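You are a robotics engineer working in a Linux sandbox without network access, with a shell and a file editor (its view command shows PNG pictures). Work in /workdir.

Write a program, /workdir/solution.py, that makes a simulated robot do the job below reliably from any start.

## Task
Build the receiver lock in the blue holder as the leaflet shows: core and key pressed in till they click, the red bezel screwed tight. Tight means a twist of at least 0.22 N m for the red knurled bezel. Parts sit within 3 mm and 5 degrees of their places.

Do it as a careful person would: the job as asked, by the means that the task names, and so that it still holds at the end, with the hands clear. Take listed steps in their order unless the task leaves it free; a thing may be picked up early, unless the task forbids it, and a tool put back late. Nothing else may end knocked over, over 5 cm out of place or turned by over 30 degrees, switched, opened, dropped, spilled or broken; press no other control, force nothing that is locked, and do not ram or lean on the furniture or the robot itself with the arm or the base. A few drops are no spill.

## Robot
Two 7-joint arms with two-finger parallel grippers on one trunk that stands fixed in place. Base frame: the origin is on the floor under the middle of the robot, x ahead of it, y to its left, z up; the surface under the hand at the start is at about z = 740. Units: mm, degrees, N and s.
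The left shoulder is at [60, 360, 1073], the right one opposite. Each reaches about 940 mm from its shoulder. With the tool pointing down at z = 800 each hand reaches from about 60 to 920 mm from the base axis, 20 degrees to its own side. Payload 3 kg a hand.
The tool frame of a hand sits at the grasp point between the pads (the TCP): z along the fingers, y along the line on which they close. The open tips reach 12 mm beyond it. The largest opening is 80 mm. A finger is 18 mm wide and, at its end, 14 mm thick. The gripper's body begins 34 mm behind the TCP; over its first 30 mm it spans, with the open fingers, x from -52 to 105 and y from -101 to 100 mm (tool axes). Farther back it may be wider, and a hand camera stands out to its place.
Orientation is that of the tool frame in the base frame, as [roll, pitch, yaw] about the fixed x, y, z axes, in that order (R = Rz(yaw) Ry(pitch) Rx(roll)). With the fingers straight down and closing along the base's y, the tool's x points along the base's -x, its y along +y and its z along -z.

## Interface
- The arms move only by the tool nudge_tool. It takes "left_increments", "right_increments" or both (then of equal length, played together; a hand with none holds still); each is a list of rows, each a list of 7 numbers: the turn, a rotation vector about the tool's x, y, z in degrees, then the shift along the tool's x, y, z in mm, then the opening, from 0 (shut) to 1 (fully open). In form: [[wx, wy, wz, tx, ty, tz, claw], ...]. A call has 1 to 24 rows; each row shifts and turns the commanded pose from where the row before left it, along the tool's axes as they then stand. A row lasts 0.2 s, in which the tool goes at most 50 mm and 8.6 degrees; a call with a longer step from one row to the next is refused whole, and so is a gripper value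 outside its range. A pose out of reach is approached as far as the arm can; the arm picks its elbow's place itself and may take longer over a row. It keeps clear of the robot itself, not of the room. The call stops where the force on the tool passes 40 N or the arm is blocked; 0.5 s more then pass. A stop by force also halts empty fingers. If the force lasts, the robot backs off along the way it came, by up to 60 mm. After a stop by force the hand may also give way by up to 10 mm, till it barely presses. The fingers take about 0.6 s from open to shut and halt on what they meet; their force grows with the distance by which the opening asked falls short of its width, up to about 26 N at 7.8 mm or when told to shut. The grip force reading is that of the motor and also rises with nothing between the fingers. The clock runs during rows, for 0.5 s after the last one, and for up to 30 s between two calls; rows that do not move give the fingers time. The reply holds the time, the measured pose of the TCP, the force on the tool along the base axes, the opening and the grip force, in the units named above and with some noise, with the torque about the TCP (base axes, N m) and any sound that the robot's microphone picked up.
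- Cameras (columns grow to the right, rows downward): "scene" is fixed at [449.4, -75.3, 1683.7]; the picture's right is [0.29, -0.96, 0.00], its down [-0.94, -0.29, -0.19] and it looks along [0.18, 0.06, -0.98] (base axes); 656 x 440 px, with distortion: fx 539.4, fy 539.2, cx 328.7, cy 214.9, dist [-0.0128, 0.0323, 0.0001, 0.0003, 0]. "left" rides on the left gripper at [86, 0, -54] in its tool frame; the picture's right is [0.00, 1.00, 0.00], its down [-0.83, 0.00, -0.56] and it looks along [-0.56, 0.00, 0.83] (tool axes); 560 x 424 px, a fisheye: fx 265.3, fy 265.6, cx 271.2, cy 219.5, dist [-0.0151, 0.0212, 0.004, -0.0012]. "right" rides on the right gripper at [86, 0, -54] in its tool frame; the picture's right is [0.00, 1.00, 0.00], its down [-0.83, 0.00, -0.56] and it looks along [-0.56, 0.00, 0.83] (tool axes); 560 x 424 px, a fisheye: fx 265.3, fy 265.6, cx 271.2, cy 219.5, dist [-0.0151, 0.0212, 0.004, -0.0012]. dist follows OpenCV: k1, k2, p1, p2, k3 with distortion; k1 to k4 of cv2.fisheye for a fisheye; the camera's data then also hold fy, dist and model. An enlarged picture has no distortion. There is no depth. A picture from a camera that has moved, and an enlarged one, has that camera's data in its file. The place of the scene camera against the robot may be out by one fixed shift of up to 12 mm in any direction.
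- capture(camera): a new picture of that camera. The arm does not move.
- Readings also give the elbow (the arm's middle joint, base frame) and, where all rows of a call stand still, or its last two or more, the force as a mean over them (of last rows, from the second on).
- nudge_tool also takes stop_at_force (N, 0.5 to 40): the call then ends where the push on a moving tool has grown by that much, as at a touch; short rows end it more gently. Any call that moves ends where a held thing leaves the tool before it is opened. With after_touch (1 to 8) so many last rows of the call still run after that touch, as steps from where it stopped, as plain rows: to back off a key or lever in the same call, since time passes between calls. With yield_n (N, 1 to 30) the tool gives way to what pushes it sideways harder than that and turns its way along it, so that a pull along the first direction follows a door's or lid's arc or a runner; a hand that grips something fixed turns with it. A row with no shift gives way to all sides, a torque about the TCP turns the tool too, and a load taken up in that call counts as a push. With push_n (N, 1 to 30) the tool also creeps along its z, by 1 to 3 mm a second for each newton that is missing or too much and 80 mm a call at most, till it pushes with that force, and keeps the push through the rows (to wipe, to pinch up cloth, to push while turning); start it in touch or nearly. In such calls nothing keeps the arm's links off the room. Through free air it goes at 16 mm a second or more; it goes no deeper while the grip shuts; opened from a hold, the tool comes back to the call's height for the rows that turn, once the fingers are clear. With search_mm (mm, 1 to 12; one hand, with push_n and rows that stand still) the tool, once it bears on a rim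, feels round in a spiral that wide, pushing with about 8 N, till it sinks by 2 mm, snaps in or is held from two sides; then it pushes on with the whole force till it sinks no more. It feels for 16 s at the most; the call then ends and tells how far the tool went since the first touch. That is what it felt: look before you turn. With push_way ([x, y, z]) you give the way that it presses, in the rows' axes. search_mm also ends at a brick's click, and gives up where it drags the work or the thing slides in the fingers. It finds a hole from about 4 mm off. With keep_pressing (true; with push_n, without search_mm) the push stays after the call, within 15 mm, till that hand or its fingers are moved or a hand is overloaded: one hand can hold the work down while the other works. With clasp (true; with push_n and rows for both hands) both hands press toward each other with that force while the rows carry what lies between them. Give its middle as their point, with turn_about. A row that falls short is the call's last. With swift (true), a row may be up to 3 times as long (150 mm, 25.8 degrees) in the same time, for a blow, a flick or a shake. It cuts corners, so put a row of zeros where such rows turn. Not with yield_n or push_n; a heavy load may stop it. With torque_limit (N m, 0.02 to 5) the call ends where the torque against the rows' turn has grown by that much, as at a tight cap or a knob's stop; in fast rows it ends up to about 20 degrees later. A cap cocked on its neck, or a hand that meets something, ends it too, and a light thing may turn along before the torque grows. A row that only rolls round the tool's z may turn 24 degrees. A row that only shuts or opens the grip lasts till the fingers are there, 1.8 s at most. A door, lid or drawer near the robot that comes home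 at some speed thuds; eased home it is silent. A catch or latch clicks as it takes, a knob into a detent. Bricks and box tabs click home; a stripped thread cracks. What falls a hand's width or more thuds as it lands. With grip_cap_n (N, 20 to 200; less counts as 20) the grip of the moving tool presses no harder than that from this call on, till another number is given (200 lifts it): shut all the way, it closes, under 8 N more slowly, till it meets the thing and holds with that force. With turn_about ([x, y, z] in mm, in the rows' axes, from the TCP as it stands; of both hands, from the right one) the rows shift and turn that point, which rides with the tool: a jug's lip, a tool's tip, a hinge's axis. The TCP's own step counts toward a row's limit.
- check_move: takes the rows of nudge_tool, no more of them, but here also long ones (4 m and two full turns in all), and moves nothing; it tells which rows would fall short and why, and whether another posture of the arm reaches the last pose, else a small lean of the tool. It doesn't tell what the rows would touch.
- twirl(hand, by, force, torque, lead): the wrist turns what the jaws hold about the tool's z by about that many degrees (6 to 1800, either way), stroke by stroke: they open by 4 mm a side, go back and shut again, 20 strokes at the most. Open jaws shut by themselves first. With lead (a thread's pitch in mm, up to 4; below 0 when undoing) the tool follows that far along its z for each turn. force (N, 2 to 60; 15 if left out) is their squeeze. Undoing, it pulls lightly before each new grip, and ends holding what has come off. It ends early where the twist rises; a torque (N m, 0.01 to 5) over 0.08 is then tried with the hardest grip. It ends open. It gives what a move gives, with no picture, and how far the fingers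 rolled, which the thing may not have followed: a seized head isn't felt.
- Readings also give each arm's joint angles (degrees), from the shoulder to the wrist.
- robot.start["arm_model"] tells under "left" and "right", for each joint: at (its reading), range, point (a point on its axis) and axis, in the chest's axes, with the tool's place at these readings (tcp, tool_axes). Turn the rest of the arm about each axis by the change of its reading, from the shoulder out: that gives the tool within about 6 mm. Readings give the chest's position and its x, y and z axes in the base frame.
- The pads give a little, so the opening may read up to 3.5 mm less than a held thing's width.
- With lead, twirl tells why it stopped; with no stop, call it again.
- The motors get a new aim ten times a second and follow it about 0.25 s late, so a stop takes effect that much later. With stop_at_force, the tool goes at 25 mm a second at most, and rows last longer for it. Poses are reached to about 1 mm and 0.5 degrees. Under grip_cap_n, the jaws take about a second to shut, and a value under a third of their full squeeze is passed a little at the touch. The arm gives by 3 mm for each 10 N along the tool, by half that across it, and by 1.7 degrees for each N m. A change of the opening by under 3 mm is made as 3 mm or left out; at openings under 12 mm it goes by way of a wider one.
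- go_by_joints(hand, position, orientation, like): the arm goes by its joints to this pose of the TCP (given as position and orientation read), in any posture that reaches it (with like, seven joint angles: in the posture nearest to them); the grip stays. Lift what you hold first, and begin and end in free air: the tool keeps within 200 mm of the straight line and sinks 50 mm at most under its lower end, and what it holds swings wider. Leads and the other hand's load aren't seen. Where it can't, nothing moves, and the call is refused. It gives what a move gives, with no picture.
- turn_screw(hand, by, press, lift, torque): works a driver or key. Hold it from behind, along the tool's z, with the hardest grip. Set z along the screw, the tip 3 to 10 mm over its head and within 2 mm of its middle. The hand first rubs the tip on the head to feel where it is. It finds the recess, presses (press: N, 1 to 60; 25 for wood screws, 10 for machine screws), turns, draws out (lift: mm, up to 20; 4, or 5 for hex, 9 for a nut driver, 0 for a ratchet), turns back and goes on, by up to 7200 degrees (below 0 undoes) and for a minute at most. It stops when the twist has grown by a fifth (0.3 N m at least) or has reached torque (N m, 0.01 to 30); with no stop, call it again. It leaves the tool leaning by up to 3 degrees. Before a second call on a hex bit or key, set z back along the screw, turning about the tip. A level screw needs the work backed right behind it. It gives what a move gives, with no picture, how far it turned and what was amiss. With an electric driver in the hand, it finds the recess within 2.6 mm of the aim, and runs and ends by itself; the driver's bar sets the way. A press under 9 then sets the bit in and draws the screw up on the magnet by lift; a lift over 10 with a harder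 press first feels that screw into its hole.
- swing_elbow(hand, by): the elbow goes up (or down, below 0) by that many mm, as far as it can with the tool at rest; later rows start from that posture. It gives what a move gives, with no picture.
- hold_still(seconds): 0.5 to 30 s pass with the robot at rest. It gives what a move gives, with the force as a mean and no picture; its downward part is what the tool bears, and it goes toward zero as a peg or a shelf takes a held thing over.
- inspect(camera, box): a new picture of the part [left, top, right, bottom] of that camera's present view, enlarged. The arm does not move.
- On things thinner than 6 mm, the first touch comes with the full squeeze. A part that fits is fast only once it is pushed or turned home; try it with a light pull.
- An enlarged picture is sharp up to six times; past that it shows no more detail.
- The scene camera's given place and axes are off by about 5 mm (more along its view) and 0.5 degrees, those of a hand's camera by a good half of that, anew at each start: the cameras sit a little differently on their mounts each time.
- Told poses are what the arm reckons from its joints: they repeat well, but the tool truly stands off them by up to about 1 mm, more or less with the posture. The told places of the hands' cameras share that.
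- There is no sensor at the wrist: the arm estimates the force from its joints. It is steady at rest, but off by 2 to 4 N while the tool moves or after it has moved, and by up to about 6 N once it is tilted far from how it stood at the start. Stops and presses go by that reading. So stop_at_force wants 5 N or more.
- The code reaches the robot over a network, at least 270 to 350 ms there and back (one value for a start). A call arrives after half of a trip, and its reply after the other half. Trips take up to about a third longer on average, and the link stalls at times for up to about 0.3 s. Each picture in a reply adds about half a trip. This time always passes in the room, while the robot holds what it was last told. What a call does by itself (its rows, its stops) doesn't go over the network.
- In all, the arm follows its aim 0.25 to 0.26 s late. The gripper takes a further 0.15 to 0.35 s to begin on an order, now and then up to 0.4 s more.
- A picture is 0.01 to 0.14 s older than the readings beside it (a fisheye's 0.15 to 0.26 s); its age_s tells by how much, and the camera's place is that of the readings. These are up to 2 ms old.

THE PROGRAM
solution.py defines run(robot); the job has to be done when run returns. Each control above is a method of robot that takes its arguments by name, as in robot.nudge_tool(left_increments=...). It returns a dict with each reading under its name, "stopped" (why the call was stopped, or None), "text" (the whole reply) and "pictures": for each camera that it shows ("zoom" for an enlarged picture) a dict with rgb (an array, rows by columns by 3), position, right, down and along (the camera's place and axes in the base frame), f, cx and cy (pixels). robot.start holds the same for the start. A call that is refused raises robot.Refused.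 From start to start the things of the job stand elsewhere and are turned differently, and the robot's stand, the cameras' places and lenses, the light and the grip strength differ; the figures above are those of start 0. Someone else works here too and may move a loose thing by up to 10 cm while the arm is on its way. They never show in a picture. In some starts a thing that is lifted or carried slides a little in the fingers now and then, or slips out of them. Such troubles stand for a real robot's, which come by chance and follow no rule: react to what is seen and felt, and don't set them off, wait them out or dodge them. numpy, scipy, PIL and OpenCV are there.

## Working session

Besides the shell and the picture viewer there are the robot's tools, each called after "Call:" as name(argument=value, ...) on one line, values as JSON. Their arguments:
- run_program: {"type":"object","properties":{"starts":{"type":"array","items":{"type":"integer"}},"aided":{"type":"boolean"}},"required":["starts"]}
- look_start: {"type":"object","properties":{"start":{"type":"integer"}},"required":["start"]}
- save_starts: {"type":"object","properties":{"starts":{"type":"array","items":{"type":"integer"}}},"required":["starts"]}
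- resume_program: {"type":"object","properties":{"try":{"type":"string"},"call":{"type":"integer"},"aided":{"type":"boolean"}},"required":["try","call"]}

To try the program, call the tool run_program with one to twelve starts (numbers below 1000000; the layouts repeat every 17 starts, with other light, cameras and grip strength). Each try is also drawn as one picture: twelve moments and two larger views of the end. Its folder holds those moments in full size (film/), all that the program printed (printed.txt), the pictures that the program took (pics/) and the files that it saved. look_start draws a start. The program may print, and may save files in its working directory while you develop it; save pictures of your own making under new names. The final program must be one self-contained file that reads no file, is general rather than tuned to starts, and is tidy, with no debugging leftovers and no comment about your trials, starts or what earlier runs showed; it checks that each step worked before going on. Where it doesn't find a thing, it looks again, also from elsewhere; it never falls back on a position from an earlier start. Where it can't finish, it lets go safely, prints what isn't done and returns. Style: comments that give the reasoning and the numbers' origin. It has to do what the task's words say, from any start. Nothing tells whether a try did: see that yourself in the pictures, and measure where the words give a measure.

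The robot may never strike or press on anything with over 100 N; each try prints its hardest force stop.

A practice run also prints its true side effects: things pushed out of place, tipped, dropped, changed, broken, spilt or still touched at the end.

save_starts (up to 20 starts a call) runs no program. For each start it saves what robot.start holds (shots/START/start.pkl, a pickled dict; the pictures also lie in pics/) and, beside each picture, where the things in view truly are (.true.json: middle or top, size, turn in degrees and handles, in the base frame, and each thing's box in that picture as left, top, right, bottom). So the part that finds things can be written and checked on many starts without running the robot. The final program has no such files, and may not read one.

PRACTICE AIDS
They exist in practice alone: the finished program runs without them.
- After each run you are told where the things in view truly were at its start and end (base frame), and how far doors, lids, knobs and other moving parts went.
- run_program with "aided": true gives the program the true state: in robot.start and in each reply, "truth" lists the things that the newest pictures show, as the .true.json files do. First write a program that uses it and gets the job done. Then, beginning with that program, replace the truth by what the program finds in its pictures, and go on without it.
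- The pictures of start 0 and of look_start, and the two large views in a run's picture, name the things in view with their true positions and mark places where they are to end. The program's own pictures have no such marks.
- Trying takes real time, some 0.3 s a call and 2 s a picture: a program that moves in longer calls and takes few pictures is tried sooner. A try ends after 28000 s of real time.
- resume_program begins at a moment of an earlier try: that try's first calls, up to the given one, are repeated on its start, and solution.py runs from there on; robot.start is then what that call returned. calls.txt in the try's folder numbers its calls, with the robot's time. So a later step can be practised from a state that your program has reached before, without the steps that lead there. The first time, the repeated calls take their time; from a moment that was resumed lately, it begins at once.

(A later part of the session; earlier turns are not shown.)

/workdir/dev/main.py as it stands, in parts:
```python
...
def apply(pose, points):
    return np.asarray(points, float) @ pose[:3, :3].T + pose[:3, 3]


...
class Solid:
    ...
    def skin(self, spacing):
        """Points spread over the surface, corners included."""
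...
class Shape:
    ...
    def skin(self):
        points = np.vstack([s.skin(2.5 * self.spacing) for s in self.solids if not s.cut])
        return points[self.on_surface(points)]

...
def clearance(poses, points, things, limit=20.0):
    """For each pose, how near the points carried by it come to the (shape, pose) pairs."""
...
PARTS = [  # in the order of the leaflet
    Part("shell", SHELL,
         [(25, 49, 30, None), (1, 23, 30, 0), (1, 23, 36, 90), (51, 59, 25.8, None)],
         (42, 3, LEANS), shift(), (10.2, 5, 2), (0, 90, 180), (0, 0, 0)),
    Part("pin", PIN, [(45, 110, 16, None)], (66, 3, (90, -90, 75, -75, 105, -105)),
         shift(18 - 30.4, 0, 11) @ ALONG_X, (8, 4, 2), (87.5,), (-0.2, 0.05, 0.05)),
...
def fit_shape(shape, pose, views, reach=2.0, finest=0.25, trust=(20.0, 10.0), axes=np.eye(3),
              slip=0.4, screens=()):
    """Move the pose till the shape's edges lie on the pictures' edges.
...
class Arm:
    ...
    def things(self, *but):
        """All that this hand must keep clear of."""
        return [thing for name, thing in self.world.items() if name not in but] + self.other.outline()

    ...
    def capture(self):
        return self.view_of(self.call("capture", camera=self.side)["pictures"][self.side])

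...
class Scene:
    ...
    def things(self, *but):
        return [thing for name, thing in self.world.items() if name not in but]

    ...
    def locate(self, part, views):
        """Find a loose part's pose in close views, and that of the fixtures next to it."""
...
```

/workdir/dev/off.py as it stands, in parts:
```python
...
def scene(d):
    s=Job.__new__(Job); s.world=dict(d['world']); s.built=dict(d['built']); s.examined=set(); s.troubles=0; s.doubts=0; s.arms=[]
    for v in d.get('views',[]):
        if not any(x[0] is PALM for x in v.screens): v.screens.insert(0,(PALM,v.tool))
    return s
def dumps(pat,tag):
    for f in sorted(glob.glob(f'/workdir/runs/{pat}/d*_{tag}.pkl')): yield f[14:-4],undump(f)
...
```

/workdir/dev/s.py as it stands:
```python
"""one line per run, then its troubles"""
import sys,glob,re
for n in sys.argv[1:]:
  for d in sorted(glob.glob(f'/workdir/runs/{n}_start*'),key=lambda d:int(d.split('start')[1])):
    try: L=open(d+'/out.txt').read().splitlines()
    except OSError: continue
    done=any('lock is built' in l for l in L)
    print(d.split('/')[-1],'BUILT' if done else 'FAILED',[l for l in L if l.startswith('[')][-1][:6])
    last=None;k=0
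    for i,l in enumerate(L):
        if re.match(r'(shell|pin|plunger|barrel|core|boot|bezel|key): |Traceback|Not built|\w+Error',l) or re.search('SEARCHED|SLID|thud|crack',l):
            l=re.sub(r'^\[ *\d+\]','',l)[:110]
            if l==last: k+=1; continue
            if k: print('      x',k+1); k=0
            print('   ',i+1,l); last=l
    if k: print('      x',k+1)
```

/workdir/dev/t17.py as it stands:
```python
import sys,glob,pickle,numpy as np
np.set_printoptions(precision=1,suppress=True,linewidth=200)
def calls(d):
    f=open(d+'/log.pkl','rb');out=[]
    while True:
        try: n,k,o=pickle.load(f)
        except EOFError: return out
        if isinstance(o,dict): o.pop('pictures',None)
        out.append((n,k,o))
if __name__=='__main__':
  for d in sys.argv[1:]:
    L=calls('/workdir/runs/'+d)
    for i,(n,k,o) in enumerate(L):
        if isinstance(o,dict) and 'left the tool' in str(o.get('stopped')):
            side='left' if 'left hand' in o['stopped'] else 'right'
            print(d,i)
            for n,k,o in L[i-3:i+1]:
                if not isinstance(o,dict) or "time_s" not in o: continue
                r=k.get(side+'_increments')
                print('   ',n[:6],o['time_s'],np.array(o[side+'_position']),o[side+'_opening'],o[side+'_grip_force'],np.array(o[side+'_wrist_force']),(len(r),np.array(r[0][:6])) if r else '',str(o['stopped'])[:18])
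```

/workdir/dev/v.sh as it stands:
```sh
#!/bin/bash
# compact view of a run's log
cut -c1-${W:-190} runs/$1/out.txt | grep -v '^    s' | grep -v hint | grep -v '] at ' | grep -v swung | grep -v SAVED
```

Call:
run_program(starts=[17,18,21,22,24,25,31,33], aided=true)

```text
start 17: the program ran to its end; ended at 881 s after 416 calls; force stops 0; side effects: none; picture: runs/023_start17/film.png
truly, at the start (base frame, mm): blue lock holder middle [632.0, -125.0, 756.0], turned -170.0 degrees; chrome lock shell middle [692.0, 272.0, 779.0], turned -14.0 degrees; long steel pin middle [725.0, 163.0, 765.0], turned -5.0 degrees; dark plunger middle [779.0, 163.0, 750.0], turned -93.0 degrees; brass barrel middle [635.0, 104.0, 762.0], turned -9.0 degrees; rubber boot middle [603.0, 270.0, 762.0], turned -8.0 degrees; black faced core middle [609.0, 67.0, 758.0], turned -22.0 degrees; red knurled bezel middle [582.0, 164.0, 756.0], turned -95.0 degrees; orange key middle [577.0, 94.0, 775.0], turned -95.0 degrees; receiver parts board middle [647.0, 163.0, 752.0], turned -95.0 degrees; receiver lock leaflet middle [910.0, -45.0, 873.0], turned -90.0 degrees
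truly, at the end (base frame, mm): blue lock holder middle [632.0, -125.0, 756.0], turned -170.0 degrees; chrome lock shell middle [689.0, -115.0, 790.0], turned 10.0 degrees; long steel pin middle [636.0, -124.0, 771.0], turned -82.0 degrees; dark plunger middle [689.0, -115.0, 784.0], turned -58.0 degrees; brass barrel middle [689.0, -115.0, 807.0], turned 9.0 degrees; rubber boot middle [689.0, -115.0, 797.0], turned -34.0 degrees; black faced core middle [689.0, -115.0, 814.0], turned -175.0 degrees; red knurled bezel middle [689.0, -115.0, 817.0], turned -152.0 degrees; orange key middle [690.0, -115.0, 833.0], turned -169.0 degrees; green t-shirt middle [613.0, -647.0, 781.0], its own corners (two of the hem, then the upper outer ends) [[744.0, -648.0, 743.0], [597.0, -671.0, 742.0], [710.0, -542.0, 741.0], [698.0, -713.0, 741.0]], the middle of its top edge [483.0, -621.0, 748.0], 13% lying open

start 18: the program ran to its end; ended at 909 s after 414 calls; force stops 0; side effects: none; picture: runs/023_start18/film.png
truly, at the start (base frame, mm): blue lock holder middle [700.0, -174.0, 756.0], turned 11.0 degrees; chrome lock shell middle [687.0, 294.0, 775.0], turned -112.0 degrees; long steel pin middle [789.0, 170.0, 765.0], turned 8.0 degrees; dark plunger middle [731.0, 300.0, 750.0], turned 9.0 degrees; brass barrel middle [743.0, 44.0, 762.0], turned -165.0 degrees; rubber boot middle [689.0, 217.0, 762.0], turned 47.0 degrees; black faced core middle [748.0, 191.0, 758.0], turned -103.0 degrees; red knurled bezel middle [636.0, 145.0, 756.0], turned -177.0 degrees; orange key middle [658.0, 73.0, 775.0], turned -84.0 degrees; receiver parts board middle [713.0, 154.0, 752.0], turned -84.0 degrees
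truly, at the end (base frame, mm): blue lock holder middle [700.0, -174.0, 756.0], turned 11.0 degrees; chrome lock shell middle [644.0, -184.0, 790.0], turned -169.0 degrees; long steel pin middle [696.0, -174.0, 771.0], turned -79.0 degrees; dark plunger middle [643.0, -184.0, 784.0], turned 156.0 degrees; brass barrel middle [644.0, -184.0, 807.0], turned -169.0 degrees; rubber boot middle [643.0, -184.0, 797.0], turned 26.0 degrees; black faced core middle [644.0, -184.0, 814.0], turned -173.0 degrees; red knurled bezel middle [644.0, -184.0, 817.0], turned 118.0 degrees; orange key middle [645.0, -184.0, 833.0], turned -167.0 degrees; green t-shirt middle [663.0, -647.0, 781.0], its own corners (two of the hem, then the upper outer ends) [[794.0, -648.0, 743.0], [647.0, -671.0, 742.0], [759.0, -542.0, 741.0], [748.0, -714.0, 741.0]], the middle of its top edge [532.0, -621.0, 748.0], 13% lying open

start 21: the program ran to its end; ended at 811 s after 387 calls; force stops 0; side effects: none; picture: runs/023_start21/film.png
truly, at the start (base frame, mm): blue lock holder middle [638.0, -205.0, 756.0], turned 18.0 degrees; chrome lock shell middle [704.0, 1.0, 779.0], turned 153.0 degrees; long steel pin middle [720.0, 109.0, 765.0], turned -5.0 degrees; dark plunger middle [763.0, 200.0, 759.0], turned -24.0 degrees; brass barrel middle [717.0, 246.0, 750.0], turned 162.0 degrees; rubber boot middle [603.0, 213.0, 762.0], turned -159.0 degrees; black faced core middle [650.0, 212.0, 758.0], turned -151.0 degrees; red knurled bezel middle [631.0, 92.0, 756.0], turned 123.0 degrees; orange key middle [569.0, 47.0, 775.0], turned -98.0 degrees; receiver parts board middle [642.0, 113.0, 752.0], turned -98.0 degrees
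truly, at the end (base frame, mm): blue lock holder middle [638.0, -205.0, 756.0], turned 18.0 degrees; chrome lock shell middle [584.0, -222.0, 790.0], turned -161.0 degrees; long steel pin middle [634.0, -206.0, 771.0], turned -72.0 degrees; dark plunger middle [583.0, -222.0, 784.0], turned -66.0 degrees; brass barrel middle [583.0, -222.0, 807.0], turned 18.0 degrees; rubber boot middle [583.0, -222.0, 797.0], turned 168.0 degrees; black faced core middle [583.0, -222.0, 814.0], turned -165.0 degrees; red knurled bezel middle [584.0, -222.0, 817.0], turned 70.0 degrees; orange key middle [584.0, -222.0, 833.0], turned -161.0 degrees; green t-shirt middle [613.0, -697.0, 781.0], its own corners (two of the hem, then the upper outer ends) [[744.0, -698.0, 743.0], [597.0, -721.0, 742.0], [709.0, -592.0, 741.0], [698.0, -764.0, 741.0]], the middle of its top edge [482.0, -671.0, 748.0], 13% lying open

start 22: the program ran to its end; ended at 1126 s after 501 calls; force stops 0; side effects: none; picture: runs/023_start22/film.png
truly, at the start (base frame, mm): blue lock holder middle [655.0, -177.0, 756.0], turned -11.0 degrees; chrome lock shell middle [758.0, 285.0, 755.0], turned -178.0 degrees; long steel pin middle [793.0, 112.0, 765.0], turned 2.0 degrees; dark plunger middle [770.0, -42.0, 750.0], turned 3.0 degrees; brass barrel middle [819.0, -35.0, 753.0], turned -47.0 degrees; rubber boot middle [650.0, 175.0, 762.0], turned -90.0 degrees; black faced core middle [758.0, 154.0, 758.0], turned 28.0 degrees; red knurled bezel middle [686.0, 80.0, 756.0], turned -16.0 degrees; orange key middle [651.0, 30.0, 775.0], turned -90.0 degrees; receiver parts board middle [715.0, 105.0, 752.0], turned -90.0 degrees
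truly, at the end (base frame, mm): blue lock holder middle [655.0, -177.0, 756.0], turned -11.0 degrees; chrome lock shell middle [598.0, -167.0, 790.0], turned 170.0 degrees; long steel pin middle [650.0, -177.0, 771.0], turned 78.0 degrees; rubber boot middle [599.0, -167.0, 797.0], turned -74.0 degrees; black faced core middle [599.0, -167.0, 814.0], turned 169.0 degrees; red knurled bezel middle [598.0, -167.0, 817.0], turned -59.0 degrees; orange key middle [599.0, -167.0, 833.0], turned 174.0 degrees; green t-shirt middle [663.0, -697.0, 781.0], its own corners (two of the hem, then the upper outer ends) [[794.0, -698.0, 743.0], [647.0, -721.0, 742.0], [759.0, -592.0, 741.0], [748.0, -764.0, 741.0]], the middle of its top edge [532.0, -671.0, 748.0], 13% lying open

start 24: the program ran to its end; ended at 954 s after 446 calls; force stops 0; side effects: none; picture: runs/023_start24/film.png
truly, at the start (base frame, mm): blue lock holder middle [604.0, -240.0, 756.0], turned 44.0 degrees; chrome lock shell middle [737.0, 287.0, 755.0], turned -173.0 degrees; long steel pin middle [748.0, 116.0, 765.0], turned -2.0 degrees; dark plunger middle [580.0, 182.0, 759.0], turned 148.0 degrees; brass barrel middle [728.0, -2.0, 762.0], turned 5.0 degrees; rubber boot middle [600.0, -10.0, 759.0], turned 51.0 degrees; black faced core middle [681.0, 214.0, 758.0], turned 4.0 degrees; red knurled bezel middle [642.0, 87.0, 756.0], turned -74.0 degrees; orange key middle [601.0, 45.0, 775.0], turned -94.0 degrees; receiver parts board middle [670.0, 115.0, 752.0], turned -94.0 degrees; receiver lock leaflet middle [911.0, -131.0, 873.0], turned -89.0 degrees
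truly, at the end (base frame, mm): blue lock holder middle [604.0, -240.0, 756.0], turned 44.0 degrees; chrome lock shell middle [563.0, -279.0, 790.0], turned 44.0 degrees; long steel pin middle [602.0, -242.0, 771.0], turned -46.0 degrees; brass barrel middle [563.0, -279.0, 807.0], turned 43.0 degrees; rubber boot middle [563.0, -279.0, 797.0], turned 91.0 degrees; black faced core middle [563.0, -279.0, 814.0], turned -140.0 degrees; red knurled bezel middle [563.0, -279.0, 817.0], turned -127.0 degrees; orange key middle [564.0, -279.0, 833.0], turned -139.0 degrees; green t-shirt middle [613.0, -697.0, 781.0], its own corners (two of the hem, then the upper outer ends) [[744.0, -698.0, 743.0], [597.0, -721.0, 742.0], [709.0, -592.0, 741.0], [698.0, -764.0, 741.0]], the middle of its top edge [482.0, -671.0, 748.0], 13% lying open

start 25: the program ran to its end; ended at 1161 s after 538 calls; force stops 0; side effects: none; picture: runs/023_start25/film.png
truly, at the start (base frame, mm): blue lock holder middle [606.0, -201.0, 756.0], turned -73.0 degrees; chrome lock shell middle [744.0, 163.0, 779.0], turned -21.0 degrees; long steel pin middle [743.0, 62.0, 765.0], turned 1.0 degrees; dark plunger middle [767.0, -106.0, 750.0], turned -125.0 degrees; brass barrel middle [608.0, 208.0, 750.0], turned -1.0 degrees; rubber boot middle [668.0, 144.0, 762.0], turned -117.0 degrees; black faced core middle [699.0, -58.0, 757.0], turned -95.0 degrees; red knurled bezel middle [604.0, 62.0, 756.0], turned -14.0 degrees; orange key middle [601.0, -20.0, 775.0], turned -90.0 degrees; receiver parts board middle [665.0, 55.0, 752.0], turned -90.0 degrees; receiver lock leaflet middle [919.0, -183.0, 873.0], turned -90.0 degrees
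truly, at the end (base frame, mm): blue lock holder middle [606.0, -201.0, 756.0], turned -73.0 degrees; chrome lock shell middle [590.0, -146.0, 790.0], turned -73.0 degrees; long steel pin middle [605.0, -197.0, 771.0], turned 15.0 degrees; brass barrel middle [590.0, -146.0, 807.0], turned 105.0 degrees; rubber boot middle [589.0, -146.0, 797.0], turned -154.0 degrees; black faced core middle [590.0, -146.0, 814.0], turned 101.0 degrees; red knurled bezel middle [590.0, -146.0, 817.0], turned -64.0 degrees; orange key middle [590.0, -147.0, 833.0], turned -75.0 degrees; green t-shirt middle [613.0, -747.0, 781.0], its own corners (two of the hem, then the upper outer ends) [[744.0, -748.0, 743.0], [597.0, -771.0, 742.0], [710.0, -642.0, 741.0], [698.0, -813.0, 741.0]], the middle of its top edge [483.0, -721.0, 748.0], 13% lying open

start 31: the program ran to its end; ended at 523 s after 229 calls; force stops 0; side effects: none; picture: runs/023_start31/film.png
truly, at the start (base frame, mm): blue lock holder middle [781.0, -32.0, 756.0], turned 96.0 degrees; chrome lock shell middle [782.0, 335.0, 779.0], turned -90.0 degrees; long steel pin middle [850.0, 261.0, 765.0], turned 1.0 degrees; dark plunger middle [865.0, 141.0, 759.0], turned 161.0 degrees; brass barrel middle [690.0, 137.0, 762.0], turned -140.0 degrees; rubber boot middle [730.0, 387.0, 758.0], turned 32.0 degrees; black faced core middle [744.0, 161.0, 758.0], turned -63.0 degrees; red knurled bezel middle [686.0, 278.0, 756.0], turned 50.0 degrees; orange key middle [708.0, 180.0, 775.0], turned -90.0 degrees; receiver parts board middle [772.0, 255.0, 752.0], turned -90.0 degrees
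truly, at the end (base frame, mm): blue lock holder middle [781.0, -32.0, 756.0], turned 96.0 degrees; chrome lock shell middle [788.0, -90.0, 790.0], turned -84.0 degrees; long steel pin middle [781.0, -38.0, 771.0], turned 6.0 degrees; dark plunger middle [338.0, 73.0, 749.0], turned 176.0 degrees; brass barrel middle [690.0, 137.0, 762.0], turned -140.0 degrees; rubber boot middle [730.0, 387.0, 758.0], turned 32.0 degrees; black faced core middle [744.0, 161.0, 758.0], turned -63.0 degrees; red knurled bezel middle [686.0, 278.0, 756.0], turned 50.0 degrees; orange key middle [708.0, 180.0, 775.0], turned -90.0 degrees; green t-shirt middle [713.0, -547.0, 781.0], its own corners (two of the hem, then the upper outer ends) [[844.0, -548.0, 743.0], [697.0, -571.0, 742.0], [809.0, -442.0, 741.0], [798.0, -614.0, 741.0]], the middle of its top edge [582.0, -521.0, 748.0], 13% lying open

start 33: the program ran to its end; ended at 841 s after 403 calls; force stops 0; side effects: none; picture: runs/023_start33/film.png
truly, at the start (base frame, mm): blue lock holder middle [681.0, -28.0, 756.0], turned -140.0 degrees; chrome lock shell middle [696.0, 371.0, 779.0], turned 89.0 degrees; long steel pin middle [793.0, 270.0, 765.0], turned 5.0 degrees; dark plunger middle [679.0, 143.0, 759.0], turned 98.0 degrees; brass barrel middle [632.0, 405.0, 750.0], turned -174.0 degrees; rubber boot middle [690.0, 230.0, 762.0], turned -46.0 degrees; black faced core middle [651.0, 116.0, 748.0], turned -47.0 degrees; red knurled bezel middle [790.0, 167.0, 756.0], turned -127.0 degrees; orange key middle [657.0, 179.0, 775.0], turned -86.0 degrees; receiver parts board middle [715.0, 258.0, 752.0], turned -86.0 degrees
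truly, at the end (base frame, mm): blue lock holder middle [681.0, -28.0, 756.0], turned -140.0 degrees; chrome lock shell middle [725.0, 9.0, 790.0], turned 39.0 degrees; long steel pin middle [684.0, -25.0, 771.0], turned -52.0 degrees; dark plunger middle [726.0, 9.0, 784.0], turned 90.0 degrees; brass barrel middle [725.0, 9.0, 807.0], turned 37.0 degrees; rubber boot middle [725.0, 9.0, 797.0], turned -52.0 degrees; black faced core middle [725.0, 9.0, 814.0], turned -146.0 degrees; red knurled bezel middle [725.0, 9.0, 817.0], turned -165.0 degrees; orange key middle [726.0, 9.0, 833.0], turned -142.0 degrees; green t-shirt middle [663.0, -547.0, 781.0], its own corners (two of the hem, then the upper outer ends) [[794.0, -548.0, 743.0], [647.0, -571.0, 742.0], [759.0, -442.0, 741.0], [748.0, -614.0, 741.0]], the middle of its top edge [532.0, -521.0, 748.0], 13% lying open
```

```bash
cd /workdir; python3 dev/s.py 023; W=170 dev/v.sh 023_start31 | awk '/===== plunger/{f=1} f' | head -90
```

```text
023_start17 BUILT [1605]
    89 pin: the pin has slid
    136 plunger: the plunger isn't as it was
    144 plunger: the plunger isn't where it was
023_start18 BUILT [1672]
023_start21 BUILT [1498]
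    401 key: the key has slid
023_start22 BUILT [1964]
    357 boot: the boot isn't as it was
    364 boot: the boot isn't where it was
    513  SEARCHED [0.61 0.5  8.32] [0.5 0.9 1.4] : [80.0, -280.0]
023_start24 BUILT [1754]
    106  SLID [ 0.55 -0.03  0.69] [-0.    1.14  0.08]
    234 core: the core isn't as it was
    241 core: the core isn't where it was
    338 boot: stopped in row 4 (right hand): the held thing left the tool; the commanded pose is now the measured one
    341  SLID [-1.99  0.05  1.34] [-0.17 -1.06 -0.01]
    345 boot: stopped in row 4 (right hand): the held thing left the tool; the commanded pose is now the measured one
    357  SLID [-0.04 -0.03  3.85] [0.09 0.16 0.  ]
    359 boot: the boot has slid
    460  SLID [0.81 0.   4.36] [-0.12  1.31 -0.89]
    464  SLID [-1.32  0.02  4.62] [0.04 1.68 0.07]
    466 key: the key has slid
023_start25 BUILT [1956]
    137 plunger: stopped in row 8 (right hand): the held thing left the tool; the commanded pose is now the measured o
    269 barrel: stopped (left hand): the held thing left the tool; the commanded pose is now the measured one
    488  SEARCHED [-0.37 -0.34  4.48] [-1.2 -0.4  0.5]  [290.0, -70.0]
    534  SLID [ 0.77  0.18 11.98] [-0.54  1.45  0.61]
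023_start31 FAILED [ 971]
    151 plunger: the plunger isn't as it was
    159 plunger: the plunger isn't where it was
      x 2
    212 plunger: there is no way to take the plunger
      x 10
    296 Not built in: plunger, barrel, core, boot, bezel, key
023_start33 BUILT [1578]
[ 415] ===== plunger 204.6
[ 425] truly [([865.0, 141.0, 759.0], 0, 161.0)]
[ 425] near board 0.89 173.44 [0.63 0.63 0.21]
[ 426] examined plunger 0.84 [865.57 141.74 759.33] [ 0. -0.  1.]
[ 426] advance [ 220.95 -103.42  -27.09] 0.18
[ 427] pick plunger left 0.86 29.7 [ 1.12  0.51 14.34] [-0.37 -0.17 -0.91]
[ 434] aim 0.77 0.77 143.96 [-0.49  0.51 -0.35] [-0.05  0.15  0.03]
[ 438] aim 0.77 0.78 143.18 [ 0.12 -0.27  0.08] [-0.01 -0.05  0.17]
[ 453] closed 18.8 27.0 [0.1 0.8 0.8]
[ 459] held 0.8 0.8 [0.04 0.09 0.23] [ 0.08 -0.12 -0.59] 18.8 27.0
[ 459] seating inf 24.12
[ 460] set down plunger [530.08  -0.15 754.71] [-0.  0. -1.] 0
[ 500] truly [([512.0, 6.0, 749.0], 38, 177.0)]
[ 502] examined plunger 0.42 [515.91   4.62 749.17] [ 0.58 -0.23  0.79]
[ 502] advance [125.65 264.42 -35.16] 38.01
[ 503] pick plunger right 0.71 29.7 [ 0.   0.  24.5] [ 0.  0. -1.]
[ 512] aim 0.03 0.03 150.45 [3.29 1.71 0.18] [ 0.13  0.23 -0.03]
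plunger: the plunger isn't as it was
[ 514] TROUBLE [([501.0, 10.0, 749.0], 38, 177.0)]
[ 529] truly [([485.0, 16.0, 749.0], 38, 177.0)]
[ 530] examined plunger 0.25 [499.02   9.59 750.03] [-0.39  0.34  0.85]
plunger: the plunger isn't where it was
[ 533] TROUBLE [([483.0, 17.0, 749.0], 38, 177.0)]
[ 570] fixtures (0.44, [1016.0, 87.0], -92) (0.6, [772.0, 253.0], -90)
[ 576] fixtures holder 0.4 7743.6 [781.05 -32.73] 96.32
[ 578] found plunger 0.55 0.34
[ 598] truly [([430.0, 37.0, 749.0], 38, 177.0)]
[ 599] examined plunger 0.08 [458.72  41.28 742.09] [-0.89  0.05 -0.45]
plunger: the plunger isn't where it was
[ 602] TROUBLE [([427.0, 38.0, 749.0], 38, 177.0)]
[ 638] fixtures (0.48, [1015.0, 89.0], -92) (0.59, [772.0, 256.0], -90)
[ 642] fixtures holder 0.5 6187.97 [780.6  -30.73] 96.34
[ 645] found plunger 0.27 0.06
[ 666] truly [([376.0, 58.0, 749.0], 38, 177.0)]
[ 666] near holder 0.58 439.22 [ 0.15 -1.36 -0.28]
[ 667] examined plunger 0.46 [768.96  55.76 751.01] [0.99 0.11 0.05]
[ 667] advance [144.91  11.56 -24.42] 87.15
plunger: there is no way to take the plunger
[ 687] TROUBLE [([362.0, 63.0, 749.0], 38, 177.0)]
[ 698] truly [([350.0, 68.0, 749.0], 38, 177.0)]
[ 699] near holder 0.63 408.83 [ 0.2  -1.49 -0.65]
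[ 700] examined plunger 0.43 [774.5   58.08 749.45] [-1.   -0.1   0.02]
[ 700] advance [146.39 -13.49 -25.67] 89.04
plunger: there is no way to take the plunger
[ 720] TROUBLE [([338.0, 73.0, 749.0], 38, 176.0)]
[ 729] truly [([338.0, 73.0, 749.0], 38, 176.0)]
[ 729] near holder 0.76 344.41 [ 0.09 -1.33 -0.08]
[ 730] examined plunger 0.93 [774.27  56.45 746.68] [-0.99 -0.11 -0.04]
[ 730] advance [144.92 -13.08 -27.87] 92.35
plunger: there is no way to take the plunger
[ 751] TROUBLE [([338.0, 73.0, 749.0], 38, 176.0)]
[ 760] truly [([338.0, 73.0, 749.0], 38, 176.0)]
[ 760] near holder 0.8 295.79 [ 0.02 -1.44  0.16]
[ 761] examined plunger 0.83 [774.76  50.47 747.67] [-1.   -0.06 -0.07]
[ 761] advance [138.4  -12.86 -26.62] 93.89
plunger: there is no way to take the plunger
[ 779] TROUBLE [([338.0, 73.0, 749.0], 38, 176.0)]
[ 786] truly [([338.0, 73.0, 749.0], 38, 176.0)]
[ 786] near holder 0.61 513.13 [-0.07 -1.16 -0.45]
[ 788] examined plunger 0.89 [773.94  52.31 746.73] [-0.99 -0.11  0.  ]
[ 788] advance [140.8  -12.29 -28.21] 90.01
plunger: there is no way to take the plunger
[ 811] TROUBLE [([338.0, 73.0, 749.0], 38, 176.0)]
[ 820] truly [([338.0, 73.0, 749.0], 38, 176.0)]
[ 821] near holder 0.78 324.11 [ 0.02 -1.14 -0.49]
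[ 821] examined plunger 0.8 [774.95  56.73 748.68] [-0.99 -0.1  -0.02]
[ 821] advance [145.05 -13.79 -26.11] 90.94
plunger: there is no way to take the plunger
[ 841] TROUBLE [([338.0, 73.0, 749.0], 38, 176.0)]
[ 848] truly [([338.0, 73.0, 749.0], 38, 176.0)]
[ 848] near holder 0.77 328.44 [-0.   -1.33 -0.24]
[ 849] examined plunger 0.82 [774.48  58.56 748.41] [-0.99 -0.08 -0.14]
[ 849] advance [146.74 -13.43 -25.16] 98.25
plunger: there is no way to take the plunger
[ 872] TROUBLE [([338.0, 73.0, 749.0], 38, 176.0)]
[ 880] truly [([338.0, 73.0, 749.0], 38, 176.0)]
[ 880] near holder 0.76 361.59 [ 0.05 -1.52 -0.4 ]
[ 881] examined plunger 0.56 [775.32  53.88 749.39] [-0.99 -0.11 -0.04]
[ 881] advance [142.22 -13.83 -25.16] 92.4
plunger: there is no way to take the plunger
[ 901] TROUBLE [([338.0, 73.0, 749.0], 38, 176.0)]
[ 913] truly [([338.0, 73.0, 749.0], 38, 176.0)]
[ 913] near holder 0.69 427.26 [ 0.12 -1.45 -0.49]
[ 914] examined plunger 0.49 [774.33  55.01 750.29] [-0.99 -0.11 -0.04]
[ 914] advance [143.46 -12.97 -24.28] 92.22
plunger: there is no way to take the plunger
[ 938] TROUBLE [([338.0, 73.0, 749.0], 38, 176.0)]
[ 947] truly [([338.0, 73.0, 749.0], 38, 176.0)]
[ 948] near holder 0.73 418.49 [ 0.11 -1.35 -0.47]
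[ 948] examined plunger 0.55 [774.76  59.   749.54] [-0.99 -0.11 -0.04]
```

```bash
cd /workdir; for s in 22 25; do echo == $s; W=150 dev/v.sh 023_start$s | awk '/===== key/{f=1} f' | grep -v "holder\|near\|truly"; done; echo == 24; W=150 dev/v.sh 023_start24 | awk '/===== boot/{f=1} /===== bezel/{f=0} f' | grep -v "holder\|near\|truly"
```

```text
== 22
[1739] ===== key 1022.6
[1752] examined key 0.55 [649.55  29.26 774.79] [-0.06 -0.01  1.  ]
[1752] advance [ 28.46 199.84 -57.41] 3.65
[1753] pick key left 0.01 15.8 [ 0.  0. 47.] [ 0.  0. -1.]
[1760] aim 0.79 0.78 124.09 [-0.32 -0.68 -0.38] [0.6  0.46 0.71]
[1764] aim 0.74 0.71 99.97 [ 0.01 -0.19 -0.15] [-0.11 -0.06 -0.05]
[1772] closed 6.0 34.9 [-0.2  1.7  0.4]
[1777] held 0.77 0.62 [ 1.39  0.15 -1.76] [ 0.04 -1.66  0.52] 6.0 34.9
[1777] seating 0.22 1.91
[1787] held 0.77 0.76 [ 0.79 -0.05 -0.47] [ 0.1  -0.44  0.2 ] 6.0 35.0
[1788] lock 0.48 [-0.13 -0.43 -0.01] [-0.31 -0.05  0.74]
[1808] held 0.75 0.64 [-0.05  0.03  0.16] [-0.   -0.07 -0.18] 6.0 35.0
[1811] lock 0.52 [ 0.02 -0.57 -0.06] [-0.48 -0.11  0.66]
[1832] lined up [-0.31 -0.43  2.5 ] [-0.15  0.27 -0.36] [0.3 0.6 0.7]
[1841] call nudge_tool left 1084.3 None stopped in row 7 (left hand): the force on the tool changed by as much as was asked; the commanded pose now li
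[1850] call nudge_tool left 1086.7 None stopped in row 7 (left hand): the force on the tool changed by as much as was asked; the commanded pose now li
[1850] lowered 4 [ 0.61 -0.4  21.72] [0.8 0.9 0.6]
[1886] call nudge_tool left 1093.7 None stopped in row 2 (left hand): it sank and bears again, or is held from two sides; the commanded pose is now th
[1886] SEARCHED [0.61 0.5  8.32] [0.5 0.9 1.4] : [80.0, -280.0]
the left tool went since the first touch: [0.2, 1.0, -13.4]
chest position: [0.0, 0.2, 1073.1]
chest axes: [[1.0, 0.0, 0.0], [0.0, 1.0, 0.0], [0.0, 0.0, 1.0]]
stopped in row 2 (left hand): it sank and bears again, or is held from two sides; the commanded pose is now the measured one
[1886] press 858.7 [0.5 0.9 1.4] 0
[1894] press 858.6 [0.3 0.8 3.3] 0
[1901] press 857.9 [-0.4  1.4  5.5] 0
[1909] press 855.9 [-0.2  1.6  4.3] 0
[1915] press 855.1 [-0.4  1.9  4.5] 0
[1923] press 853.1 [-0.8  1.8  5. ] 0
[1929] call nudge_tool left 1103.7 snap None
[1929] press 852.2 [-0.8  1.6  5.1] 1
[1935] press 851.8 [-0.8  1.9  6.7] 1
[1941] press 851.8 [-1.8  3.1  9.9] 1
[1941] pressed [ 1.61 -0.3   1.42] [-1.8  3.1  9.9]
[1960] lock 0.56 [-0.4   0.6   0.14] [ 0.42  0.14 -1.1 ]
[1960] review 0.55 126.6 [ 0.44  0.35 -0.95] [ 0.09 -0.21  2.03] [0.57, 0.57, 0.15, 0.13, 0.13, 0.05, 0.03, 0.02, 0.01, 0.05, 0.05] [([599.0, -167.0, 
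[1960] advance [ 0.44  0.35 -0.95] 0.23
The lock is built.
== 25
[1787] ===== key 1068.5
[1799] examined key 0.6 [602.28 -18.68 773.84] [0.06 0.01 1.  ]
[1799] advance [-119.31   47.22  -57.17] 3.19
[1799] pick key left 0.02 15.8 [ 0.  0. 47.] [ 0.  0. -1.]
[1809] aim 0.68 0.75 92.6 [-0.95 -2.22  0.23] [-0.35 -0.21  0.88]
[1812] aim 0.69 0.71 126.45 [-0.52 -0.58 -0.6 ] [ 0.    1.02 -0.26]
[1821] closed 6.1 40.8 [1.  1.  0.3]
[1826] held 0.27 0.71 [-0.41  0.04  0.41] [-0.69  0.44  1.02] 4.8 40.6
[1826] SLID [ 0.77  0.18 11.98] [-0.54  1.45  0.61]
[1826] seating 0.07 1.56
[1830] held 0.63 0.65 [-0.23  0.02  0.03] [ 0.04 -0.92 -0.31] 4.8 41.3
[1831] lock 0.5 [-0.23 -0.17 -0.01] [-0.32  0.18 -0.13]
[1847] held 0.72 0.69 [ 0.72 -0.04 -0.53] [ 0.45  0.03 -1.16] 4.8 41.3
[1850] lock 0.59 [-0.53 -0.18 -0.04] [-0.05  0.25 -0.85]
[1873] lined up [0.3  0.6  2.14] [-0.47  0.14 -0.38] [1.9 0.5 0.6]
[1886] lowered 4 [0.64 0.38 5.24] [1.1 2.5 3. ]
[1886] press 869.9 [1.1 2.5 3. ] 0
[1890] press 868.4 [1.  2.6 3.3] 0
[1896] press 867.0 [1.5 2.3 3.4] 0
[1904] call nudge_tool left 1136.7 snap None
[1904] press 865.3 [1.8 2.  3.6] 1
[1912] press 864.9 [1.9 2.  4.2] 1
[1920] press 864.9 [1.1 3.1 7.1] 1
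[1926] press 864.8 [1.8 3.5 8.9] 1
[1932] press 864.8 [ 1.6  3.9 10.7] 1
[1932] pressed [ 0.64 -0.22  0.14] [ 1.6  3.9 10.7]
[1952] lock 0.64 [ 0.38  0.33 -0.16] [ 0.05 -0.16 -0.07]
[1952] review 0.51 134.1 [ 0.68  0.83 -0.75] [ 0.79 -0.55 -2.08] [0.49, 0.45, 0.2, 0.19, 0.06, 0.06, 0.02, 0.02, 0.01, 0.03, 0.08] [([590.0, -147.0, 8
[1952] advance [ 0.68  0.83 -0.75] 0.97
The lock is built.
== 24
[1090] ===== boot 607.8
[1100] examined boot 0.56 [600.41 -10.08 758.73] [-0.03 -0.4   0.92]
[1100] advance [219.34 169.17 -39.45] 23.15
[1100] pick boot right 0.03 45.8 [ 0.  0. 24.] [ 0.  0. -1.]
[1106] aim 0.5 0.5 491.46 [-0.43 -0.49 -0.18] [-0.14  0.32 -0.67]
[1111] aim 0.48 0.47 443.35 [-0.04  0.03  0.26] [-0.05 -0.39  0.86]
[1121] closed 33.4 2.0 [-0.6  0.7  1.6]
[1123] call nudge_tool right 634.9 None stopped in row 4 (right hand): the held thing left the tool; the commanded pose is now the measured one
boot: stopped in row 4 (right hand): the held thing left the tool; the commanded pose is now the measured one
[1125] TROUBLE [([600.0, -11.0, 776.0], 23, 54.0)]
[1127] held 0.31 0.36 [-0.91 -0.02  0.54] [0.05 0.45 0.  ] 33.1 1.7
[1127] SLID [-1.99  0.05  1.34] [-0.17 -1.06 -0.01]
[1127] seating 0.31 1.13
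[1130] call nudge_tool right 637.8 None stopped in row 4 (right hand): the held thing left the tool; the commanded pose is now the measured one
boot: stopped in row 4 (right hand): the held thing left the tool; the commanded pose is now the measured one
[1132] TROUBLE [([597.0, -39.0, 839.0], 23, 55.0)]
[1134] held 0.31 0.31 [ 0.44 -0.02 -0.32] [-0.11  0.46 -0.  ] 33.4 2.3
[1134] seating 0.4 0.67
[1140] held 0.32 0.31 [ 0.01 -0.04  0.38] [-0.24 -0.14 -0.  ] 33.8 3.3
[1142] lock 0.37 [ 0.11 -0.45 -0.24] [-0.13  0.07 -1.21]
[1155] held 0.25 0.32 [-0.1   0.02  3.66] [ 0.22  1.11 -0.  ] 33.8 3.8
[1155] SLID [-0.04 -0.03  3.85] [0.09 0.16 0.  ]
boot: the boot has slid
[1157] TROUBLE [([562.0, -279.0, 848.0], 0, 73.0)]
[1163] held 0.34 0.37 [ 0.09 -0.01 -0.06] [0.07 0.06 0.  ] 33.8 3.3
[1163] seating 0.08 0.6
[1168] held 0.31 0.24 [ 0.03 -0.03  0.02] [-0.   -0.17  0.  ] 33.8 3.7
[1169] lock 0.38 [-0.03 -0.21 -0.16] [-0.11  0.12 -0.34]
[1183] held 0.31 0.28 [0.02 0.01 0.26] [-0.02  0.18 -0.  ] 33.4 3.6
[1185] lock 0.41 [-0.02 -0.06 -0.09] [-0.14 -0.05 -0.36]
[1195] lined up [-0.04  0.06  1.87] [-0.46  0.04  0.49] [-0.9  0.1  0.9]
[1206] lowered 14 [-0.24 -0.11 13.35] [0.1 0.1 1.4]
[1215] lock 0.52 [-0.1   0.01  0.02] [ 0.01  0.07 -0.44]
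[1215] review 0.54 319.39 [ 0.36 -0.38 -0.11] [ 0.14 -0.47 -0.02] [0.54, 0.44, 0.35, 0.3, 0.14, 0.13, 0.13, 0.14, 0.12, 0.08, 0.08, 0.11, 0.06, 0.07, 
[1215] advance [ 0.36 -0.38 -0.11] 0.48
```

```bash
cd /workdir/dev; cat > t30.py <<'E'
from t17 import calls
import glob,numpy as np
for run in sorted(glob.glob('/workdir/runs/02[23]_start*')):
    L=calls(run)
    for n,k,o in L:
        if n=='twirl' and isinstance(o,dict):
            s=k['hand']
            print(run[-11:],o['fingers rolled'],o['strokes'],o[s+'_ft_torque'],o.get('heard'),str(o['stopped'])[:150]); last=o
print([k for k in last]); print(last['text'])
E
python3 t30.py | cut -c1-260
```

```text
022_start10 900.0 7 [-0.07, 0.39, 0.22] None None
022_start10 187.0 4 [0.2, 0.33, 0.05] None the twist at the wrist rose to the torque asked for
022_start11 900.0 6 [-0.17, 0.05, -0.03] None None
022_start11 172.0 3 [-0.11, 0.02, -0.02] None the twist at the wrist rose to the torque asked for
022_start13 900.0 7 [-0.23, -0.11, -0.21] None None
022_start13 252.0 4 [-0.06, -0.08, -0.15] None the twist at the wrist rose to the torque asked for
022_start15 900.0 6 [-0.04, 0.02, 0.08] None None
022_start15 182.0 3 [-0.29, 0.0, 0.13] None the twist at the wrist rose to the torque asked for
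/022_start2 900.0 6 [-0.01, -0.15, -0.18] None None
/022_start2 172.0 3 [0.11, 0.03, 0.03] None the twist at the wrist rose to the torque asked for
/022_start3 900.0 6 [-0.01, -0.01, -0.07] None None
/022_start3 175.0 4 [0.07, -0.17, -0.05] None the twist at the wrist rose to the torque asked for
/022_start6 900.0 7 [0.01, 0.0, 0.0] None None
/022_start6 223.0 4 [0.13, 0.25, 0.02] None the twist at the wrist rose to the torque asked for
/022_start9 900.0 6 [0.07, -0.21, 0.12] None None
/022_start9 207.0 3 [-0.08, 0.0, 0.06] None the twist at the wrist rose to the torque asked for
023_start17 900.0 6 [-0.15, 0.35, 0.2] None None
023_start17 182.0 3 [-0.39, 0.21, 0.02] None the twist at the wrist rose to the torque asked for
023_start18 900.0 7 [-0.05, 0.02, 0.0] None None
023_start18 185.0 4 [0.12, -0.09, -0.1] None the twist at the wrist rose to the torque asked for
023_start21 900.0 7 [0.3, -0.07, -0.15] None None
023_start21 180.0 4 [0.39, 0.07, -0.16] None the twist at the wrist rose to the torque asked for
023_start22 900.0 7 [0.31, 0.13, -0.09] None None
023_start22 216.0 4 [0.19, 0.12, -0.03] None the twist at the wrist rose to the torque asked for
023_start24 900.0 7 [-0.14, -0.07, -0.03] None None
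023_start24 165.0 4 [0.15, 0.01, 0.07] None the twist at the wrist rose to the torque asked for
023_start25 900.0 6 [-0.07, 0.24, -0.16] None None
023_start25 204.0 3 [-0.03, -0.01, -0.11] None the twist at the wrist rose to the torque asked for
023_start33 900.0 6 [0.08, -0.16, -0.01] None None
023_start33 183.0 3 [0.09, 0.0, -0.07] None the twist at the wrist rose to the torque asked for
['stopped', 'text', 'time_s', 'left_position', 'left_orientation', 'left_wrist_force', 'left_mean force', 'left_ft_torque', 'left_opening', 'left_grip_force', 'left_joint angles', 'left_elbow', 'right_position', 'right_orientation', 'right_wrist_force', 'right
time_s: 753.9
left_position: [725.6, 9.0, 826.1]
left_orientation: [179.9, 0.1, 43.4]
left_wrist_force: [0.4, -0.6, -0.8]
left_mean force: [0.2, -0.57, -0.87]
left_ft_torque: [0.09, 0.0, -0.07]
left_opening: 53.7
left_grip_force: 0.0
left_joint angles: [13.1, 56.7, 21.6, 70.9, -21.5, 56.3, -98.8]
left_elbow: [351.0, 261.1, 1182.1]
right_position: [440.5, -499.3, 1029.8]
right_orientation: [179.9, 0.0, -179.9]
right_wrist_force: [2.0, -0.2, 1.2]
right_mean force: [1.94, -0.19, 1.19]
right_ft_torque: [-0.1, 0.3, -0.05]
right_opening: 20.4
right_grip_force: 0.1
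right_joint angles: [-18.5, -21.9, -1.6, 148.1, -0.6, 53.8, -19.7]
right_elbow: [20.0, -349.0, 1397.0]
chest position: [-0.1, 0.0, 1073.0]
chest axes: [[1.0, 0.0, 0.0], [0.0, 1.0, 0.0], [0.0, 0.0, 1.0]]
fingers rolled: 183.0
strokes: 3
stopped: the twist at the wrist rose to the torque asked for
```

```bash
cd /workdir; grep -n twirl runs/023_start18/calls.txt runs/023_start24/calls.txt | cut -c1-220; cp solution.py dev/stub.py; cat > solution.py <<'E'
def run(robot):
    for hand in ('left','right'):
        if robot.start[hand+'_position'][2]<900: break
    def yaw():
        return [(t['centre'],t['yaw']) for t in robot.capture(camera=hand)['truth'] if 'bezel' in t['name'] or 'holder' in t['name']]
    print(yaw())
    for tq in (0.1,0.15,0.22,0.3,0.3,0.4,0.5,0.6,0.8):
        r=robot.twirl(hand=hand,by=400,force=20,torque=tq,lead=2)
        print(tq,r['fingers rolled'],r['strokes'],r.get('heard'),str(r['stopped'])[:70],yaw())
E
```

```text
runs/023_start18/calls.txt:364:364 788.5 s twirl
runs/023_start18/calls.txt:365:365 816.5 s twirl
runs/023_start24/calls.txt:396:396 836.4 s twirl
runs/023_start24/calls.txt:397:397 865.1 s twirl
```

Call:
resume_program(try="023_start18", call=364, aided=true)

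```text
start 18: the program ran to its end; ended at 1005 s after 19 calls; force stops 0; side effects: none; picture: runs/024_start18/film.png
truly, at the start (base frame, mm): blue lock holder middle [700.0, -174.0, 756.0], turned 11.0 degrees; chrome lock shell middle [687.0, 294.0, 775.0], turned -112.0 degrees; long steel pin middle [789.0, 170.0, 765.0], turned 8.0 degrees; dark plunger middle [731.0, 300.0, 750.0], turned 9.0 degrees; brass barrel middle [743.0, 44.0, 762.0], turned -165.0 degrees; rubber boot middle [689.0, 217.0, 762.0], turned 47.0 degrees; black faced core middle [748.0, 191.0, 758.0], turned -103.0 degrees; red knurled bezel middle [636.0, 145.0, 756.0], turned -177.0 degrees; orange key middle [658.0, 73.0, 775.0], turned -84.0 degrees; receiver parts board middle [713.0, 154.0, 752.0], turned -84.0 degrees
truly, at the end (base frame, mm): blue lock holder middle [700.0, -174.0, 756.0], turned 11.0 degrees; chrome lock shell middle [643.0, -184.0, 790.0], turned -171.0 degrees; long steel pin middle [695.0, -174.0, 771.0], turned -79.0 degrees; dark plunger middle [643.0, -184.0, 784.0], turned 156.0 degrees; brass barrel middle [643.0, -184.0, 807.0], turned -173.0 degrees; rubber boot middle [689.0, 218.0, 762.0], turned 53.0 degrees; black faced core middle [643.0, -184.0, 814.0], turned -177.0 degrees; red knurled bezel middle [643.0, -184.0, 817.0], turned 160.0 degrees; orange key middle [658.0, 73.0, 775.0], turned -84.0 degrees; receiver lock leaflet middle [955.0, -63.0, 873.0], turned -92.0 degrees; receiver parts board middle [713.0, 154.0, 752.0], turned -84.0 degrees
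[([700.0, -174.0, 756.0], 11.0), ([643.0, -184.0, 818.0], -18.0)]
0.1 156.0 4 None the twist at the wrist rose to the torque asked for [([700.0, -174.0, 756.0], 11.0), ([643.0, -184.0, 817.0], -169.0)]
0.15 12.0 2 None the twist at the wrist rose to the torque asked for [([700.0, -174.0, 756.0], 11.0), ([643.0, -184.0, 817.0], 175.0)]
0.22 9.0 2 None the twist at the wrist rose to the torque asked for [([700.0, -174.0, 756.0], 11.0), ([643.0, -184.0, 817.0], 173.0)]
0.3 2.0 2 None the twist at the wrist rose to the torque asked for [([700.0, -174.0, 756.0], 11.0), ([643.0, -184.0, 817.0], 165.0)]
0.3 3.0 2 None the twist at the wrist rose to the torque asked for [([700.0, -174.0, 756.0], 11.0), ([643.0, -184.0, 817.0], 162.0)]
0.4 100.0 4 None the twist at the wrist rose to the torque asked for [([700.0, -174.0, 756.0], 11.0), ([643.0, -184.0, 817.0], 163.0)]
0.5 400.0 4 None None [([700.0, -174.0, 756.0], 11.0), ([643.0, -184.0, 817.0], 160.0)]
0.6 156.0 4 None the twist at the wrist rose to the torque asked for [([700.0, -174.0, 756.0], 11.0), ([643.0, -184.0, 817.0], 163.0)]
0.8 400.0 4 None None [([700.0, -174.0, 756.0], 11.0), ([643.0, -184.0, 817.0], 160.0)]
```

```bash
cd /workdir; cp dev/stub.py solution.py; grep -m3 "closed" runs/023_start18/out.txt; cd dev; cat > t31.py <<'E'
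from off import *
import re
for f,d in dumps('023_start*','examine'):
    part=d['part']
    if not (f.startswith('023_start31') or part.name in('key','pin','core')): continue
    s=scene(d); s.mistakes=[]
    try: s.locate(part,d['views'])
    except Trouble as e: print(f,e); continue
    shape,pose=s.world[part.name]
    fit=fit_shape(shape,pose,d['views'],0.5,screens=s.things('table',part.name))
    print(f,part.name,round(fit.share,2),round(fit.length/shape.radius,1),clearance(pose,shape.skin[::7],s.things(*(p.name for p in PARTS)),1).round(1),np.round(apply(pose,shape.middle)-d['truth'][0][0],1) if d['truth'] else '')
E
python3 t31.py
```

```text
[ 236] closed 29.8 33.1 [-1.3 -0.7  0.3]
[ 336] closed 15.4 32.8 [ 0.1 -0.8  1.1]
[ 504] closed 18.4 32.8 [-0.4 -1.   0.3]
023_start17/d013_examine pin 0.46 12.5 [0] [ 1.2 -0.5  0.7]
023_start17/d056_examine core 0.53 28.3 [0] [ 0.5 -0.8  0.6]
023_start17/d057_examine key 0.55 8.8 [0] [ 1.6 -0.6 -0.6]
023_start18/d014_examine pin 0.56 12.5 [0] [0.5 0.2 0.6]
023_start18/d015_examine core 0.64 24.8 [1] [0.4 0.3 0.5]
023_start18/d053_examine core 0.6 25.7 [1] [ 0.4 -0.   0.9]
023_start18/d090_examine key 0.41 8.9 [0] [ 0.8 -0.2 -0.9]
023_start21/d013_examine pin 0.38 12.5 [1] [ 0.5 -0.5  1. ]
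023_start21/d049_examine core 0.58 26.1 [-1] [ 0.4 -0.5  0.6]
023_start21/d086_examine key 0.54 9.4 [0] [ 0.8  0.8 -0.5]
023_start22/d017_examine pin 0.45 12.5 [0] [ 0.9 -0.7  0.8]
023_start22/d018_examine core 0.58 28.3 [1] [ 1.2 -0.5  0.7]
023_start22/d104_examine key 0.52 8.7 [0] [ 1.5 -0.8 -0.2]
023_start24/d017_examine pin 0.43 12.5 [0] [0.1 0.3 0.8]
023_start24/d049_examine core 0.53 28.7 [0] [-0.3 -0.4  0.8]
023_start24/d051_examine the core isn't where it was
023_start24/d056_examine core 0.52 28.6 [0] [0.4 0.  1.5]
023_start24/d098_examine key 0.57 9.2 [0] [ 0.2 -0.6 -0.2]
023_start25/d004_examine pin 0.49 12.6 [0] [-0.6 -0.7  0.3]
023_start25/d074_examine core 0.63 25.5 [1] [0.3 0.5 1.5]
023_start25/d111_examine key 0.6 8.8 [0] [ 1.3  1.3 -1.2]
023_start31/d003_examine shell 0.66 32.9 [1] [0.1 0.1 1.2]
023_start31/d013_examine pin 0.55 12.5 [1] [-0.1  0.4  0.6]
023_start31/d025_examine plunger 0.84 15.9 [1] [0.6 0.7 0.3]
023_start31/d029_examine plunger 0.42 16.9 [0] [ 3.9 -1.4  0.1]
023_start31/d031_examine the plunger isn't where it was
023_start31/d034_examine the plunger isn't where it was
023_start31/d037_examine plunger 0.47 5.7 [-7] [393.1  -4.1   2. ]
023_start31/d038_examine plunger 0.99 0.5 [-7] [424.4  -9.2  -2.1]
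023_start31/d039_examine plunger 0.95 0.7 [-7] [436.3 -15.6  -2.2]
023_start31/d040_examine plunger 0.82 1.1 [-7] [436.6 -22.6  -1.6]
023_start31/d041_examine plunger 0.87 1.0 [-7] [436.  -24.5  -2.7]
023_start31/d042_examine plunger 0.8 2.5 [-7] [437.  -16.5  -0.3]
023_start31/d043_examine plunger 0.89 1.2 [-7] [436.4 -14.7  -0.7]
023_start31/d044_examine plunger 0.56 3.2 [-7] [437.4 -19.3   0.4]
023_start31/d045_examine plunger 0.49 4.6 [-7] [436.3 -18.    1.3]
023_start31/d046_examine plunger 0.54 3.6 [-7] [437.3 -17.3   0.5]
023_start33/d013_examine pin 0.49 12.6 [0] [0.5 0.2 1.3]
023_start33/d027_examine core 0.6 28.9 [1] [0.6 1.  1.5]
023_start33/d054_examine core 0.55 28.9 [0] [-0.1  0.   1.2]
023_start33/d090_examine key 0.52 8.9 [0] [ 1.7  0.3 -0.7]
```

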